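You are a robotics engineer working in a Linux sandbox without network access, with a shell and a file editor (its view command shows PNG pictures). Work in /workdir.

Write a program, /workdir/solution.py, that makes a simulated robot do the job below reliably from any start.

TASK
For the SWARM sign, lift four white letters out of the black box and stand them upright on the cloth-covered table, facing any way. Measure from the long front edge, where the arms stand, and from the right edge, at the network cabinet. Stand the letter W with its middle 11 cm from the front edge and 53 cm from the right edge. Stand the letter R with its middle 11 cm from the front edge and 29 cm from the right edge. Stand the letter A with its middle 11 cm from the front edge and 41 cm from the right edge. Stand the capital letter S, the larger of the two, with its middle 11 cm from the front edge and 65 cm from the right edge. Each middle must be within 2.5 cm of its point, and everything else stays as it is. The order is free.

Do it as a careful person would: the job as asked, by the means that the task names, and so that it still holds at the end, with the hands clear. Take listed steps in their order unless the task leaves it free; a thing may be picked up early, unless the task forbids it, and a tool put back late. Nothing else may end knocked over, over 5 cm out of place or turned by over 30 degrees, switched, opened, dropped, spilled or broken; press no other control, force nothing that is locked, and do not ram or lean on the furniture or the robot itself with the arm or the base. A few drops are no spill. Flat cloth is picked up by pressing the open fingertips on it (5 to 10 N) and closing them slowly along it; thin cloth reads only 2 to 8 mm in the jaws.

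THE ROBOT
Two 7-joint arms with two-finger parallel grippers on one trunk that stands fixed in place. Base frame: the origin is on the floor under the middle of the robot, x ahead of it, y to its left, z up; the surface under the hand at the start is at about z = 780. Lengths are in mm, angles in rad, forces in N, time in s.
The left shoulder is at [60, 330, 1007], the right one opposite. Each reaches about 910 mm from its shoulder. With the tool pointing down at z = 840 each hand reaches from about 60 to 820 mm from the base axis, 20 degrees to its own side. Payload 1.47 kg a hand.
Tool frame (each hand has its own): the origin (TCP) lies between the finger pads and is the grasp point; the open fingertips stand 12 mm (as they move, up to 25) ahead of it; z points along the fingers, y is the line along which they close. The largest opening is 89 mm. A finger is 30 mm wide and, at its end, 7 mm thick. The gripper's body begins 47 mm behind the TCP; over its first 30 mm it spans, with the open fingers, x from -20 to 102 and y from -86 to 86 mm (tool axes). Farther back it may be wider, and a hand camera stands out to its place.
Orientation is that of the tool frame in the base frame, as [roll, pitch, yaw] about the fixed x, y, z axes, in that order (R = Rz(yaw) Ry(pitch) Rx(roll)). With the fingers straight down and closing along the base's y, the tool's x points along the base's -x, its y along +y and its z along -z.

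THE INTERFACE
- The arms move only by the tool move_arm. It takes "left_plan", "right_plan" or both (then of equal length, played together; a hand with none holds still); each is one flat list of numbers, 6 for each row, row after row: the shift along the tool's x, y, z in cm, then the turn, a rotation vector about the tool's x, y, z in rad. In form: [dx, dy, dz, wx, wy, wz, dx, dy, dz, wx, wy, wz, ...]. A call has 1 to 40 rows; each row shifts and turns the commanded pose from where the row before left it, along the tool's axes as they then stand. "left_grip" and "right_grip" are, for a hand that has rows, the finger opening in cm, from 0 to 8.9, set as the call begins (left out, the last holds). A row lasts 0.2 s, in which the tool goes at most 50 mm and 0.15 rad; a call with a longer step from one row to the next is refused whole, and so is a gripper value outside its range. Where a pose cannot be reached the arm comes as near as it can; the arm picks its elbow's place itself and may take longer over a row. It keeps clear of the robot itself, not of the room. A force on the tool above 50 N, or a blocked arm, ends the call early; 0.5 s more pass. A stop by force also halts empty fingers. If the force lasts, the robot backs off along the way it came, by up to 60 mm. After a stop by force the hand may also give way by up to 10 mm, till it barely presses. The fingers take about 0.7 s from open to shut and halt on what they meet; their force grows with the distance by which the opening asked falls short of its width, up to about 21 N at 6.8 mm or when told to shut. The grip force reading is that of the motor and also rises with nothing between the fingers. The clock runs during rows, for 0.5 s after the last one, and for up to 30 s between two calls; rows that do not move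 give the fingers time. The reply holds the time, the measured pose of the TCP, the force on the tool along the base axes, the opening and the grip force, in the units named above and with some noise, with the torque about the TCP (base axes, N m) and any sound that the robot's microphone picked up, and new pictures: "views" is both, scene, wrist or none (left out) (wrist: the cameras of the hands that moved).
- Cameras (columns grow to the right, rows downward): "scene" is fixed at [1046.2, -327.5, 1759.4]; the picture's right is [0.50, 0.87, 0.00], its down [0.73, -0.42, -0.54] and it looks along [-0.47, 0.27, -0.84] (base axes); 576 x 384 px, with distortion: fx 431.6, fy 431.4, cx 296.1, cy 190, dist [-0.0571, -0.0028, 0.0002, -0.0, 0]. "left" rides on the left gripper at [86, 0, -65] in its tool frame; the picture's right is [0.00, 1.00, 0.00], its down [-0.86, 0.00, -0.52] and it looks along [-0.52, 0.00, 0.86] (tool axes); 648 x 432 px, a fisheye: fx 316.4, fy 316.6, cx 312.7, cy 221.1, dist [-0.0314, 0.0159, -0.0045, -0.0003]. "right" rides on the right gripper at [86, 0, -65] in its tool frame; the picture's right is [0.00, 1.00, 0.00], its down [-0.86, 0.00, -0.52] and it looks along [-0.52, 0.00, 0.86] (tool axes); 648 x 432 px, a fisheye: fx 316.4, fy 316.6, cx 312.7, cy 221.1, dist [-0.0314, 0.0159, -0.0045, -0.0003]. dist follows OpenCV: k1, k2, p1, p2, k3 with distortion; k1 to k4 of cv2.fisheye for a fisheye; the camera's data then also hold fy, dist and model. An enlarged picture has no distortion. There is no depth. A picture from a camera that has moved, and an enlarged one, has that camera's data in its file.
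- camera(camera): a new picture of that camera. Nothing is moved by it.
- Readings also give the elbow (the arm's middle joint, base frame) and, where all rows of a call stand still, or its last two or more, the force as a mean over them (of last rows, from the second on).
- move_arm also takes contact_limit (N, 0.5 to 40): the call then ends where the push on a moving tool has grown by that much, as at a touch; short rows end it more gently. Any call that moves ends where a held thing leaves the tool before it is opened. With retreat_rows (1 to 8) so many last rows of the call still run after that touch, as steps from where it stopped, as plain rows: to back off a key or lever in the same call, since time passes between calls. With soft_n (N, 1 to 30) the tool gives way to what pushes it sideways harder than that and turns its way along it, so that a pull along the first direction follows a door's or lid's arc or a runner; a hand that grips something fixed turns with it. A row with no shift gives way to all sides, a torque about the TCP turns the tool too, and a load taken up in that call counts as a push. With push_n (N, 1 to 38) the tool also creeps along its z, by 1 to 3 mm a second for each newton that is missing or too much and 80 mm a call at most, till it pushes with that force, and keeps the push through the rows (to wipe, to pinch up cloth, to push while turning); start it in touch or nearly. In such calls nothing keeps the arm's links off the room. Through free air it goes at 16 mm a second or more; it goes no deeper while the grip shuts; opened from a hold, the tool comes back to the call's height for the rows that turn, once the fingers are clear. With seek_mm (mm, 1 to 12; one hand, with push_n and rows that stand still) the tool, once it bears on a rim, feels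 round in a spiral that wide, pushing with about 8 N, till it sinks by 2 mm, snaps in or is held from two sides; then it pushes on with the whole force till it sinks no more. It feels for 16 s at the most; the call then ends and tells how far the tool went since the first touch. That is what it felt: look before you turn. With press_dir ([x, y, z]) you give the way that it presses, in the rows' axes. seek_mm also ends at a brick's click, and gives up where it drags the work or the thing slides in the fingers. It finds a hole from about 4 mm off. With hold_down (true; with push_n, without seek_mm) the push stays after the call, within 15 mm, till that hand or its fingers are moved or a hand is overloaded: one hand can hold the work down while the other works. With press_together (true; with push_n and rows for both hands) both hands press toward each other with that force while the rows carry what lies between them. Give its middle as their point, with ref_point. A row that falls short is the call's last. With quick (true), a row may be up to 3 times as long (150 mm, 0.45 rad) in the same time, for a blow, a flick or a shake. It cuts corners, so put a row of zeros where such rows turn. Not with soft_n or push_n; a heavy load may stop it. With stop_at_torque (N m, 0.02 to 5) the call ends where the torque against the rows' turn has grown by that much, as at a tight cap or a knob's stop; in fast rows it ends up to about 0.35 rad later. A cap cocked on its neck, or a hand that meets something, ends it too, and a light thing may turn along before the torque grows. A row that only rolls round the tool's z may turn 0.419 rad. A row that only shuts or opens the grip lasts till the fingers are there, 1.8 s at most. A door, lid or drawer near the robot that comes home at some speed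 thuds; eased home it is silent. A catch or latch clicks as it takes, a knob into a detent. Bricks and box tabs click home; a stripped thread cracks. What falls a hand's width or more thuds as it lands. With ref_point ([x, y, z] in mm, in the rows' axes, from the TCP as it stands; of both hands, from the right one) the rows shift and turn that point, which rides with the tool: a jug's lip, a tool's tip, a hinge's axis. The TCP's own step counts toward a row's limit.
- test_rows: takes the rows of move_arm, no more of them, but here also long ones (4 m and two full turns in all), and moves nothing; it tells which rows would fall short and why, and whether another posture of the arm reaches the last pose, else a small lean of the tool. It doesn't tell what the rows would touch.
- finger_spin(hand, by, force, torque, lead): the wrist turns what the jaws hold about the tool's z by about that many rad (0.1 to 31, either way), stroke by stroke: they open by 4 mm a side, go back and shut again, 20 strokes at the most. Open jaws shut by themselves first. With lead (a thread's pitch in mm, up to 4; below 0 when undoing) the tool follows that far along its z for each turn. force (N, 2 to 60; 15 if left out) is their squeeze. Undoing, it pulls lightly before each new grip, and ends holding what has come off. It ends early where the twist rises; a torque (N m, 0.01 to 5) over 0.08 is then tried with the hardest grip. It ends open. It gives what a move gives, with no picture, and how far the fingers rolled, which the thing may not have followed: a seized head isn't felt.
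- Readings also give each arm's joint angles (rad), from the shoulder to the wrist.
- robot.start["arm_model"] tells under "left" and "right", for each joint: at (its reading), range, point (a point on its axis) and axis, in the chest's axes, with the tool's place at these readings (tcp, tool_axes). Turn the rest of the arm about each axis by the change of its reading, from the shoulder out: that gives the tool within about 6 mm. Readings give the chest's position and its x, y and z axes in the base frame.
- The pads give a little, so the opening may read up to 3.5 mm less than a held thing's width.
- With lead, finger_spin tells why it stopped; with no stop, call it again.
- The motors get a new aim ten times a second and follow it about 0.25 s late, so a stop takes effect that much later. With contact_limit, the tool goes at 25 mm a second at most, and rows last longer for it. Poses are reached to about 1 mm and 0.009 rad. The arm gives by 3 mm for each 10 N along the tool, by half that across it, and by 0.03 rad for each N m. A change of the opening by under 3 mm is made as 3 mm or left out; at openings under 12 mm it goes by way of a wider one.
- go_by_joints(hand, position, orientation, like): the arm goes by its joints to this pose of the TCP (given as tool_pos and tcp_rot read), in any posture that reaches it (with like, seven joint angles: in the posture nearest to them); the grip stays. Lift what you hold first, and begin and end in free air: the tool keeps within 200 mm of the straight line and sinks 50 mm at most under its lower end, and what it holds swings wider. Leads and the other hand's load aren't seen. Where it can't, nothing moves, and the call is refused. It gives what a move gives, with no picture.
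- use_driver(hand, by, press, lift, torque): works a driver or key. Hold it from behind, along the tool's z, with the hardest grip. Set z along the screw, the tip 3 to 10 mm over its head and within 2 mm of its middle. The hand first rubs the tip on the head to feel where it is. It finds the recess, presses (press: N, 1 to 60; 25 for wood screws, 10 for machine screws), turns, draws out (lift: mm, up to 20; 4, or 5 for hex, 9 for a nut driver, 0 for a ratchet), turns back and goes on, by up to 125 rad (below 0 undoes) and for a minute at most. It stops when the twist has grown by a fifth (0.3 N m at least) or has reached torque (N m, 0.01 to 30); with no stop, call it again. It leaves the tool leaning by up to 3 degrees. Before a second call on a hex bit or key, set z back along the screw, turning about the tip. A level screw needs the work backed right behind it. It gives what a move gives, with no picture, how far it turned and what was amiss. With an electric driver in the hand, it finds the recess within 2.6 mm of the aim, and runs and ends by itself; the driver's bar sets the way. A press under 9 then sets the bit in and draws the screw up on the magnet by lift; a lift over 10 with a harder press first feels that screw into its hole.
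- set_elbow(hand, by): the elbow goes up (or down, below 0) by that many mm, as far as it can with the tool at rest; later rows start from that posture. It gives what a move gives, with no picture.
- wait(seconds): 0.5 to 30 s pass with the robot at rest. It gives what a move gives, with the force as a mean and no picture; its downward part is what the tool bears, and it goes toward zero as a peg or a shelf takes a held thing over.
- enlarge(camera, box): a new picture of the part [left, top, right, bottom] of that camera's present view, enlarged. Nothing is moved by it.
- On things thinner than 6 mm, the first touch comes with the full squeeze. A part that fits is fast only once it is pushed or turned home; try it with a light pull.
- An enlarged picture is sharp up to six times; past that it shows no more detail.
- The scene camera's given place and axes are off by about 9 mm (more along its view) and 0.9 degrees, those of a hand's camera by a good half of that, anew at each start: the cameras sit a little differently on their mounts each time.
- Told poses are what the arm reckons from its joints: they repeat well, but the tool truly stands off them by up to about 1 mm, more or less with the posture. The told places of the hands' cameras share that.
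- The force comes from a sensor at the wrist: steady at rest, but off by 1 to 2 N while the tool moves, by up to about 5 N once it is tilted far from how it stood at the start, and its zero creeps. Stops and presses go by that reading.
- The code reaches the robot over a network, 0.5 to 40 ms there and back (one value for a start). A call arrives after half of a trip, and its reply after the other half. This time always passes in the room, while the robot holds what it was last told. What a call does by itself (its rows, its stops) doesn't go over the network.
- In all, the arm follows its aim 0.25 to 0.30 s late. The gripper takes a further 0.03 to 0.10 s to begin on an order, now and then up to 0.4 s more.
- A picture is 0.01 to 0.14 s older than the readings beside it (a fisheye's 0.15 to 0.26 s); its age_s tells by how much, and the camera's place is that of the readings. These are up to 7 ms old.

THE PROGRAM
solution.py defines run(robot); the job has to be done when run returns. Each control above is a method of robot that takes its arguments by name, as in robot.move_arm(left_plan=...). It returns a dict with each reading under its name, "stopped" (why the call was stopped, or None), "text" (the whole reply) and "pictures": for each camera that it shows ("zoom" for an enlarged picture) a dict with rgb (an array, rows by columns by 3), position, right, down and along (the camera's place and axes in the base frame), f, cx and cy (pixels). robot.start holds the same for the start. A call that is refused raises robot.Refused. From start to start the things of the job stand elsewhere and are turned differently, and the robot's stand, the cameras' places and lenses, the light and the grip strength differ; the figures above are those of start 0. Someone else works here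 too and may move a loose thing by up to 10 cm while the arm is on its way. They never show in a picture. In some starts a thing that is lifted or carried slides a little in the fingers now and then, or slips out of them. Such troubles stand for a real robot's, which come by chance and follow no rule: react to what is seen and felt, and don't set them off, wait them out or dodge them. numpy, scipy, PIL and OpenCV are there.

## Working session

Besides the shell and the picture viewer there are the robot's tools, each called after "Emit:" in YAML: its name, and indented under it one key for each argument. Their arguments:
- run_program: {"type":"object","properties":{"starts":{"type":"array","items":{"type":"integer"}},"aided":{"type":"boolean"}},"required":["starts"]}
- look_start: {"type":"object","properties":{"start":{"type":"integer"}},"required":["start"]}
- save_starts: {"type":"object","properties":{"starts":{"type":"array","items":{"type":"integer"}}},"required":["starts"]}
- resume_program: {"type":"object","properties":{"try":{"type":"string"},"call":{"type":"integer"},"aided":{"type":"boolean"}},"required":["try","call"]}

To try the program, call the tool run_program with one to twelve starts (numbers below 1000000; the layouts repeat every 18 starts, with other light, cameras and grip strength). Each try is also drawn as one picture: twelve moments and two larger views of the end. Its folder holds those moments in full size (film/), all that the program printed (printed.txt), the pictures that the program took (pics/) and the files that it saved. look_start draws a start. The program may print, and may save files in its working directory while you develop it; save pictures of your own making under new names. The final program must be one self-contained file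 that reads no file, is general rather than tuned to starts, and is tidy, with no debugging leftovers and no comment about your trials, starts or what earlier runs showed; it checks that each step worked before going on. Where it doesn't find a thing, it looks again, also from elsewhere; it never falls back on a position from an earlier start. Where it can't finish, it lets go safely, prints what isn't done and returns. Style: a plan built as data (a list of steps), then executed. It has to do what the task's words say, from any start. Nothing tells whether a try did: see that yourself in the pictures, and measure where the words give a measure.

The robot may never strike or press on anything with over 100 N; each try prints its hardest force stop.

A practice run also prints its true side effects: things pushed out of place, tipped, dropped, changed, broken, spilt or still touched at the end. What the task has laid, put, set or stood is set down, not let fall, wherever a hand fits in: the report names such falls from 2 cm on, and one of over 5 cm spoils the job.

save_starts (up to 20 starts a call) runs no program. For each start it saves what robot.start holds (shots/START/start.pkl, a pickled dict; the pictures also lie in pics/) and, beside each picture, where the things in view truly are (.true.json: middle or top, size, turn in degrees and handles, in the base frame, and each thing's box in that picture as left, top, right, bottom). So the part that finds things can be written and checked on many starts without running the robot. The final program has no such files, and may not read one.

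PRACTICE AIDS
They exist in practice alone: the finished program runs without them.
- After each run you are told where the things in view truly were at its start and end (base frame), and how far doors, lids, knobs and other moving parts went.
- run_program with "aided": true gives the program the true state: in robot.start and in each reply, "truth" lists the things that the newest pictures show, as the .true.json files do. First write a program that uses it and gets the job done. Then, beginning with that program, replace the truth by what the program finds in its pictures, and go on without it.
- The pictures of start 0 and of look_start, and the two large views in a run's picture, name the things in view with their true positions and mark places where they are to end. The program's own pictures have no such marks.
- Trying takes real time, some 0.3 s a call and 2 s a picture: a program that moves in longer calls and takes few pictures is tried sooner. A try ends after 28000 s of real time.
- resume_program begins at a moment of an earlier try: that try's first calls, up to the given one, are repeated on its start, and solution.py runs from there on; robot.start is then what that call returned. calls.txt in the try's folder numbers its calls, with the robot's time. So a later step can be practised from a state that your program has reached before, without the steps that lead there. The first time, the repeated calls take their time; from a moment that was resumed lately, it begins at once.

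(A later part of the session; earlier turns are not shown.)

View /workdir/runs/016_start2004/film.png

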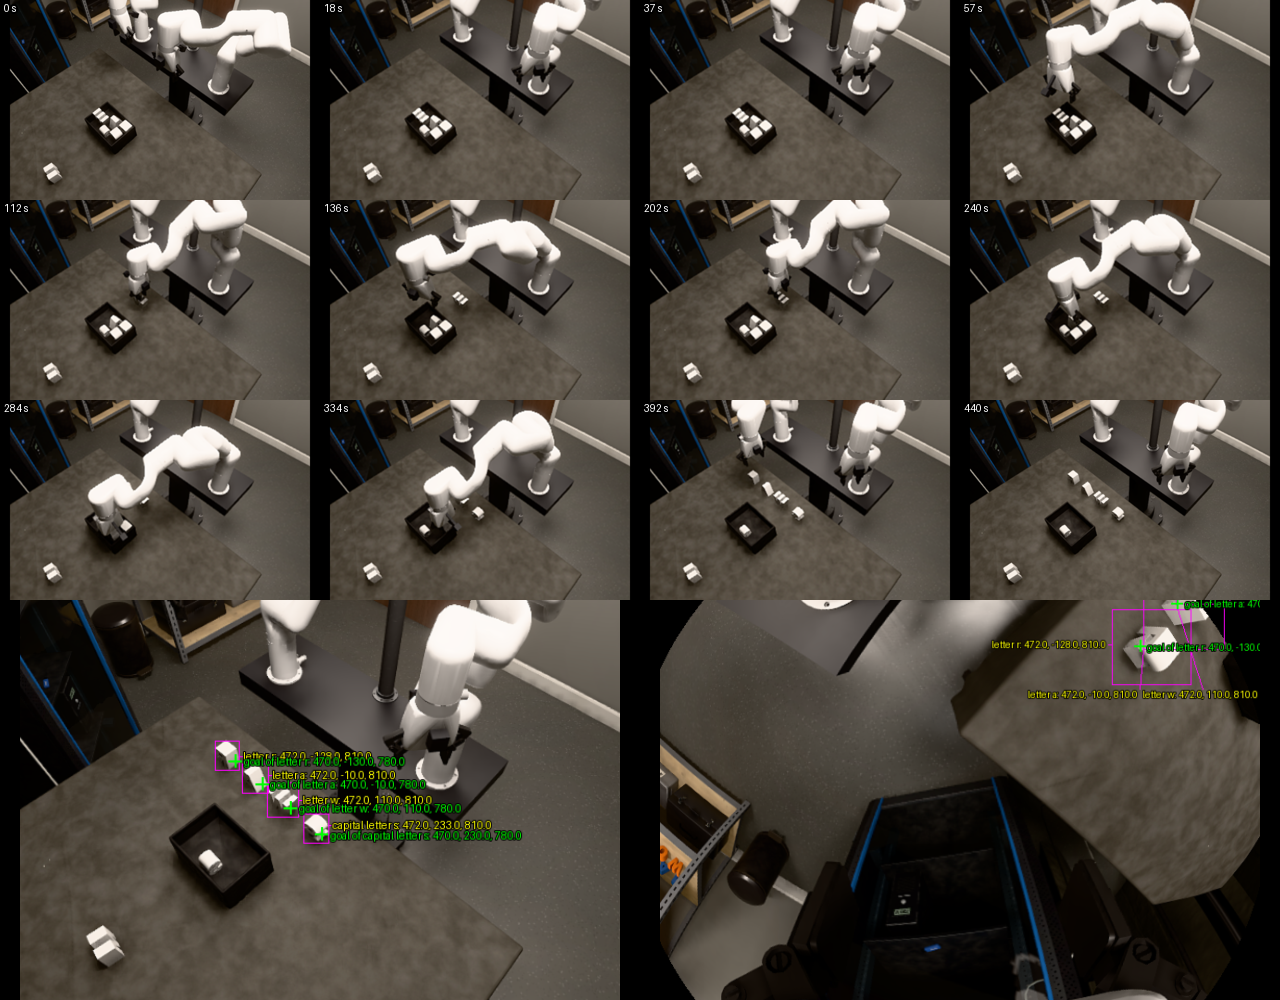

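Emit:
run_program:
  starts: [2013,2014,2015,2016,2017,2018,31337,48211,77003,120458,505051,918273]

```text
start 2013: the program ran to its end; ended at 349 s after 184 calls; force stops 0; side effects: none; picture: runs/017_start2013/film.png
truly, at the start (base frame, mm): letter w middle [694.0, 109.0, 852.0], turned -89.0 degrees; table's front strip top [509.0, 132.0, 780.0], turned -90.0 degrees; letter r middle [649.0, 232.0, 852.0], turned -89.0 degrees; letter a middle [661.0, 174.0, 852.0], turned 1.0 degrees; capital letter s middle [702.0, 229.0, 852.0], turned -93.0 degrees; letter box middle [690.0, 160.0, 827.0], turned -90.0 degrees; small letter s middle [726.0, 171.0, 844.0], turned -2.0 degrees
truly, at the end (base frame, mm): letter w middle [472.0, 59.0, 810.0], turned -90.0 degrees; table's front strip top [509.0, 132.0, 780.0], turned -90.0 degrees; letter r middle [472.0, -181.0, 810.0], turned -90.0 degrees; letter a middle [472.0, -59.0, 810.0], turned -90.0 degrees; capital letter s middle [472.0, 180.0, 810.0], turned -90.0 degrees
truly, parts that move: swing handle turns from 0 (shut) to 50 (open) degrees: 38 at the start, 38 to 38 on the way, 38 at the end
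All four letters stand on their places.

start 2014: the program ran to its end; ended at 443 s after 223 calls; force stops 0; side effects: none; picture: runs/017_start2014/film.png
truly, at the start (base frame, mm): letter w middle [692.0, -107.0, 852.0], turned -89.0 degrees; table's front strip top [459.0, 82.0, 780.0], turned -90.0 degrees; letter r middle [647.0, 16.0, 852.0], turned -89.0 degrees; letter a middle [659.0, -42.0, 852.0], turned 1.0 degrees; capital letter s middle [700.0, 13.0, 852.0], turned -93.0 degrees; letter box middle [688.0, -56.0, 827.0], turned -90.0 degrees; small letter s middle [724.0, -45.0, 844.0], turned -2.0 degrees
truly, at the end (base frame, mm): letter w middle [424.0, 12.0, 810.0], turned -90.0 degrees; table's front strip top [459.0, 82.0, 780.0], turned -90.0 degrees; letter r middle [425.0, -229.0, 810.0], turned -90.0 degrees; letter a middle [424.0, -109.0, 810.0], turned 90.0 degrees; capital letter s middle [424.0, 132.0, 810.0], turned -90.0 degrees
Looking again: the right hand did not get there (stopped in row 16 (right hand): the held thing left the tool; the commanded pose is now the measured one).
All four letters stand on their places.

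start 2015: the program ran to its end; ended at 372 s after 187 calls; force stops 0; side effects: none; picture: runs/017_start2015/film.png
truly, at the start (base frame, mm): letter w middle [675.0, -7.0, 852.0], turned -89.0 degrees; table's front strip top [459.0, 182.0, 780.0], turned -90.0 degrees; letter r middle [630.0, 116.0, 852.0], turned -89.0 degrees; letter a middle [642.0, 58.0, 852.0], turned 1.0 degrees; capital letter s middle [683.0, 113.0, 852.0], turned -93.0 degrees; small letter s middle [707.0, 55.0, 844.0], turned -2.0 degrees; letter box middle [671.0, 44.0, 827.0], turned -90.0 degrees
truly, at the end (base frame, mm): letter w middle [423.0, 114.0, 810.0], turned -90.0 degrees; table's front strip top [459.0, 182.0, 780.0], turned -90.0 degrees; letter r middle [423.0, -126.0, 810.0], turned -90.0 degrees; letter a middle [424.0, -6.0, 810.0], turned -90.0 degrees; capital letter s middle [423.0, 234.0, 810.0], turned -90.0 degrees
All four letters stand on their places.

start 2016: the program ran to its end; ended at 432 s after 216 calls; force stops 0; side effects: none; picture: runs/017_start2016/film.png
truly, at the start (base frame, mm): letter w middle [694.0, 14.0, 852.0], turned -89.0 degrees; table's front strip top [509.0, 82.0, 780.0], turned -90.0 degrees; letter r middle [649.0, 137.0, 852.0], turned -89.0 degrees; letter a middle [661.0, 79.0, 852.0], turned 1.0 degrees; capital letter s middle [702.0, 134.0, 852.0], turned -93.0 degrees; small letter s middle [726.0, 76.0, 844.0], turned -2.0 degrees; letter box middle [690.0, 65.0, 827.0], turned -90.0 degrees
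truly, at the end (base frame, mm): letter w middle [474.0, 15.0, 810.0], turned -89.0 degrees; table's front strip top [509.0, 82.0, 780.0], turned -90.0 degrees; letter r middle [474.0, -225.0, 810.0], turned -90.0 degrees; letter a middle [474.0, -107.0, 810.0], turned -90.0 degrees; capital letter s middle [474.0, 138.0, 810.0], turned -90.0 degrees
truly, parts that move: swing handle turns from 0 (shut) to 50 (open) degrees: 38 at the start, 38 to 38 on the way, 38 at the end
Looking again: W is not where it was expected.
All four letters stand on their places.

start 2017: the program ran to its end; ended at 369 s after 184 calls; force stops 0; side effects: none; picture: runs/017_start2017/film.png
truly, at the start (base frame, mm): letter w middle [694.0, -142.0, 852.0], turned -89.0 degrees; table's front strip top [509.0, 82.0, 780.0], turned -90.0 degrees; letter r middle [649.0, -19.0, 852.0], turned -89.0 degrees; letter a middle [661.0, -77.0, 852.0], turned 1.0 degrees; capital letter s middle [702.0, -22.0, 852.0], turned -93.0 degrees; letter box middle [690.0, -91.0, 827.0], turned -90.0 degrees; small letter s middle [726.0, -80.0, 844.0], turned -2.0 degrees
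truly, at the end (base frame, mm): letter w middle [474.0, 14.0, 810.0], turned -90.0 degrees; table's front strip top [509.0, 82.0, 780.0], turned -90.0 degrees; letter r middle [474.0, -225.0, 810.0], turned -90.0 degrees; letter a middle [474.0, -105.0, 810.0], turned 90.0 degrees; capital letter s middle [473.0, 135.0, 810.0], turned -90.0 degrees
truly, parts that move: swing handle turns from 0 (shut) to 50 (open) degrees: 38 at the start, 38 to 38 on the way, 38 at the end
Looking again: A is not where it was expected.
All four letters stand on their places.

start 2018: the program ran to its end; ended at 351 s after 185 calls; force stops 0; side effects: none; picture: runs/017_start2018/film.png
truly, at the start (base frame, mm): letter w middle [644.0, -177.0, 852.0], turned -89.0 degrees; table's front strip top [459.0, 82.0, 780.0], turned -90.0 degrees; letter r middle [599.0, -54.0, 852.0], turned -89.0 degrees; letter a middle [611.0, -112.0, 852.0], turned 1.0 degrees; capital letter s middle [652.0, -57.0, 852.0], turned -93.0 degrees; letter box middle [640.0, -126.0, 827.0], turned -90.0 degrees; small letter s middle [676.0, -115.0, 844.0], turned -2.0 degrees
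truly, at the end (base frame, mm): letter w middle [423.0, 11.0, 810.0], turned -90.0 degrees; table's front strip top [459.0, 82.0, 780.0], turned -90.0 degrees; letter r middle [423.0, -229.0, 810.0], turned -90.0 degrees; letter a middle [423.0, -109.0, 810.0], turned 90.0 degrees; capital letter s middle [423.0, 133.0, 810.0], turned -90.0 degrees
All four letters stand on their places.

start 31337: the program ran to its end; ended at 481 s after 234 calls; force stops 0; side effects: none; picture: runs/017_start31337/film.png
truly, at the start (base frame, mm): letter w middle [675.0, -7.0, 852.0], turned -89.0 degrees; table's front strip top [459.0, 182.0, 780.0], turned -90.0 degrees; letter r middle [630.0, 116.0, 852.0], turned -89.0 degrees; letter a middle [642.0, 58.0, 852.0], turned 1.0 degrees; capital letter s middle [683.0, 113.0, 852.0], turned -93.0 degrees; letter box middle [671.0, 44.0, 827.0], turned -90.0 degrees; small letter s middle [707.0, 55.0, 844.0], turned -2.0 degrees
truly, at the end (base frame, mm): letter w middle [424.0, 110.0, 810.0], turned -90.0 degrees; table's front strip top [459.0, 182.0, 780.0], turned -90.0 degrees; letter r middle [424.0, -126.0, 810.0], turned -90.0 degrees; letter a middle [424.0, -8.0, 810.0], turned -90.0 degrees; capital letter s middle [424.0, 229.0, 810.0], turned -90.0 degrees; swing handle middle [696.0, -560.0, 1167.0], turned to 38.0 degrees (shut 0.0, open 50.0)
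truly, parts that move: swing handle turns from 0 (shut) to 50 (open) degrees: 38 at the start, 38 to 38 on the way, 38 at the end
Looking again: the left hand did not get there (stopped in row 15 (left hand): the held thing left the tool; the commanded pose is now the measured one).
All four letters stand on their places.

start 48211: the program ran to its end; ended at 391 s after 184 calls; force stops 0; side effects: none; picture: runs/017_start48211/film.png
truly, at the start (base frame, mm): letter w middle [593.0, -57.0, 852.0], turned -89.0 degrees; table's front strip top [509.0, 132.0, 780.0], turned -90.0 degrees; letter r middle [548.0, 66.0, 852.0], turned -89.0 degrees; letter a middle [560.0, 8.0, 852.0], turned 1.0 degrees; capital letter s middle [601.0, 63.0, 852.0], turned -93.0 degrees; letter box middle [589.0, -6.0, 827.0], turned -90.0 degrees; small letter s middle [625.0, 5.0, 844.0], turned -2.0 degrees
truly, at the end (base frame, mm): letter w middle [471.0, 63.0, 810.0], turned 180.0 degrees; table's front strip top [509.0, 132.0, 780.0], turned -90.0 degrees; letter r middle [473.0, -177.0, 810.0], turned -90.0 degrees; letter a middle [471.0, -56.0, 810.0], turned 180.0 degrees; capital letter s middle [473.0, 184.0, 810.0], turned -90.0 degrees
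Looking again: R is not where it was expected.
All four letters stand on their places.

start 77003: the program ran to its end; ended at 373 s after 187 calls; force stops 0; side effects: none; picture: runs/017_start77003/film.png
truly, at the start (base frame, mm): letter w middle [675.0, -7.0, 852.0], turned -89.0 degrees; table's front strip top [459.0, 183.0, 780.0], turned -90.0 degrees; letter r middle [630.0, 116.0, 852.0], turned -89.0 degrees; letter a middle [642.0, 58.0, 852.0], turned 1.0 degrees; capital letter s middle [683.0, 113.0, 852.0], turned -93.0 degrees; letter box middle [671.0, 44.0, 827.0], turned -90.0 degrees; small letter s middle [707.0, 55.0, 844.0], turned -2.0 degrees
truly, at the end (base frame, mm): letter w middle [425.0, 115.0, 810.0], turned -90.0 degrees; table's front strip top [459.0, 183.0, 780.0], turned -90.0 degrees; letter r middle [425.0, -127.0, 810.0], turned -90.0 degrees; letter a middle [425.0, -6.0, 810.0], turned -90.0 degrees; capital letter s middle [424.0, 237.0, 810.0], turned -90.0 degrees
All four letters stand on their places.

start 120458: the program ran to its end; ended at 358 s after 185 calls; force stops 0; side effects: none; picture: runs/017_start120458/film.png
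truly, at the start (base frame, mm): letter w middle [644.0, -177.0, 852.0], turned -89.0 degrees; table's front strip top [459.0, 82.0, 780.0], turned -90.0 degrees; letter r middle [599.0, -54.0, 852.0], turned -89.0 degrees; letter a middle [611.0, -112.0, 852.0], turned 1.0 degrees; capital letter s middle [652.0, -57.0, 852.0], turned -93.0 degrees; letter box middle [640.0, -126.0, 827.0], turned -90.0 degrees; small letter s middle [676.0, -115.0, 844.0], turned -2.0 degrees
truly, at the end (base frame, mm): letter w middle [423.0, 13.0, 810.0], turned -90.0 degrees; table's front strip top [459.0, 82.0, 780.0], turned -90.0 degrees; letter r middle [424.0, -228.0, 810.0], turned -90.0 degrees; letter a middle [423.0, -107.0, 810.0], turned 90.0 degrees; capital letter s middle [424.0, 133.0, 810.0], turned -90.0 degrees
All four letters stand on their places.

start 505051: the program ran to its end; ended at 420 s after 202 calls; force stops 0; side effects: none; picture: runs/017_start505051/film.png
truly, at the start (base frame, mm): letter w middle [593.0, -57.0, 852.0], turned -89.0 degrees; table's front strip top [509.0, 132.0, 780.0], turned -90.0 degrees; letter r middle [548.0, 66.0, 852.0], turned -89.0 degrees; letter a middle [560.0, 8.0, 852.0], turned 1.0 degrees; capital letter s middle [601.0, 63.0, 852.0], turned -93.0 degrees; small letter s middle [625.0, 5.0, 844.0], turned -2.0 degrees; letter box middle [589.0, -6.0, 827.0], turned -90.0 degrees
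truly, at the end (base frame, mm): letter w middle [473.0, 62.0, 810.0], turned -180.0 degrees; table's front strip top [509.0, 132.0, 780.0], turned -90.0 degrees; letter r middle [472.0, -178.0, 810.0], turned -90.0 degrees; letter a middle [471.0, -58.0, 810.0], turned 180.0 degrees; capital letter s middle [473.0, 183.0, 810.0], turned -90.0 degrees
truly, parts that move: swing handle turns from 0 (shut) to 50 (open) degrees: 38 at the start, 38 to 38 on the way, 38 at the end
Looking again: S is not where it was expected.
All four letters stand on their places.

start 918273: the program ran to its end; ended at 353 s after 184 calls; force stops 0; side effects: none; picture: runs/017_start918273/film.png
truly, at the start (base frame, mm): letter w middle [694.0, 87.0, 852.0], turned -89.0 degrees; table's front strip top [509.0, 82.0, 780.0], turned -90.0 degrees; letter r middle [649.0, 210.0, 852.0], turned -89.0 degrees; letter a middle [661.0, 152.0, 852.0], turned 1.0 degrees; capital letter s middle [702.0, 207.0, 852.0], turned -93.0 degrees; letter box middle [690.0, 138.0, 827.0], turned -90.0 degrees; small letter s middle [726.0, 149.0, 844.0], turned -2.0 degrees
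truly, at the end (base frame, mm): letter w middle [472.0, 11.0, 810.0], turned -90.0 degrees; table's front strip top [509.0, 82.0, 780.0], turned -90.0 degrees; letter r middle [472.0, -229.0, 810.0], turned -90.0 degrees; letter a middle [472.0, -109.0, 810.0], turned -90.0 degrees; capital letter s middle [472.0, 131.0, 810.0], turned -90.0 degrees
All four letters stand on their places.
```

```bash
cd /workdir; cmp solution.py runs/017_start31337/solution.py && cmp solution.py runs/016_start2001/solution.py && echo same; grep -nE "open\(|pickle|truth|LOG|DBG|import os|import time" solution.py; grep -n "print(" solution.py | cut -c1-110; cat runs/01[67]_*/printed.txt | sed 's/ (stopped in row.*held thing left.*/ (held thing left)/; s/the \(left\|right\) hand/hand/; s/: [WARS] /: X /' | sort | uniq -c
```

```text
same
1432:                print(f"Looking again: {trouble}.")
1461:        print(f"Could not {title}: {trouble}.")
1465:    print("Not in place: " + ", ".join(left) + "." if left else "All four letters stand on their places."
     24 All four letters stand on their places.
      7 Looking again: X is not where it was expected.
      1 Looking again: X slipped out.
      5 Looking again: hand did not get there (held thing left)
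```

View /workdir/runs/017_start31337/film.png

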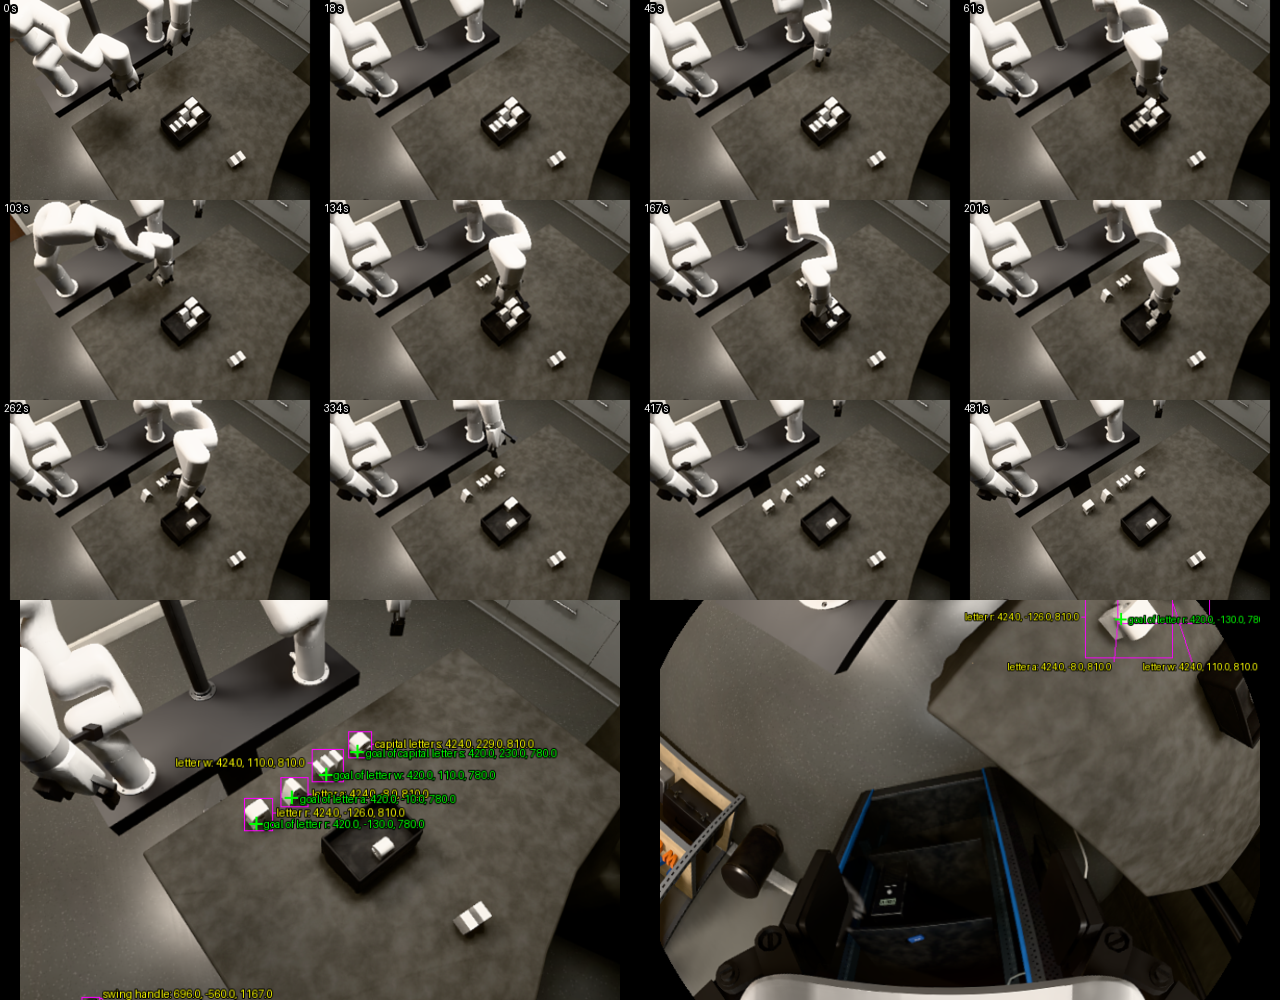

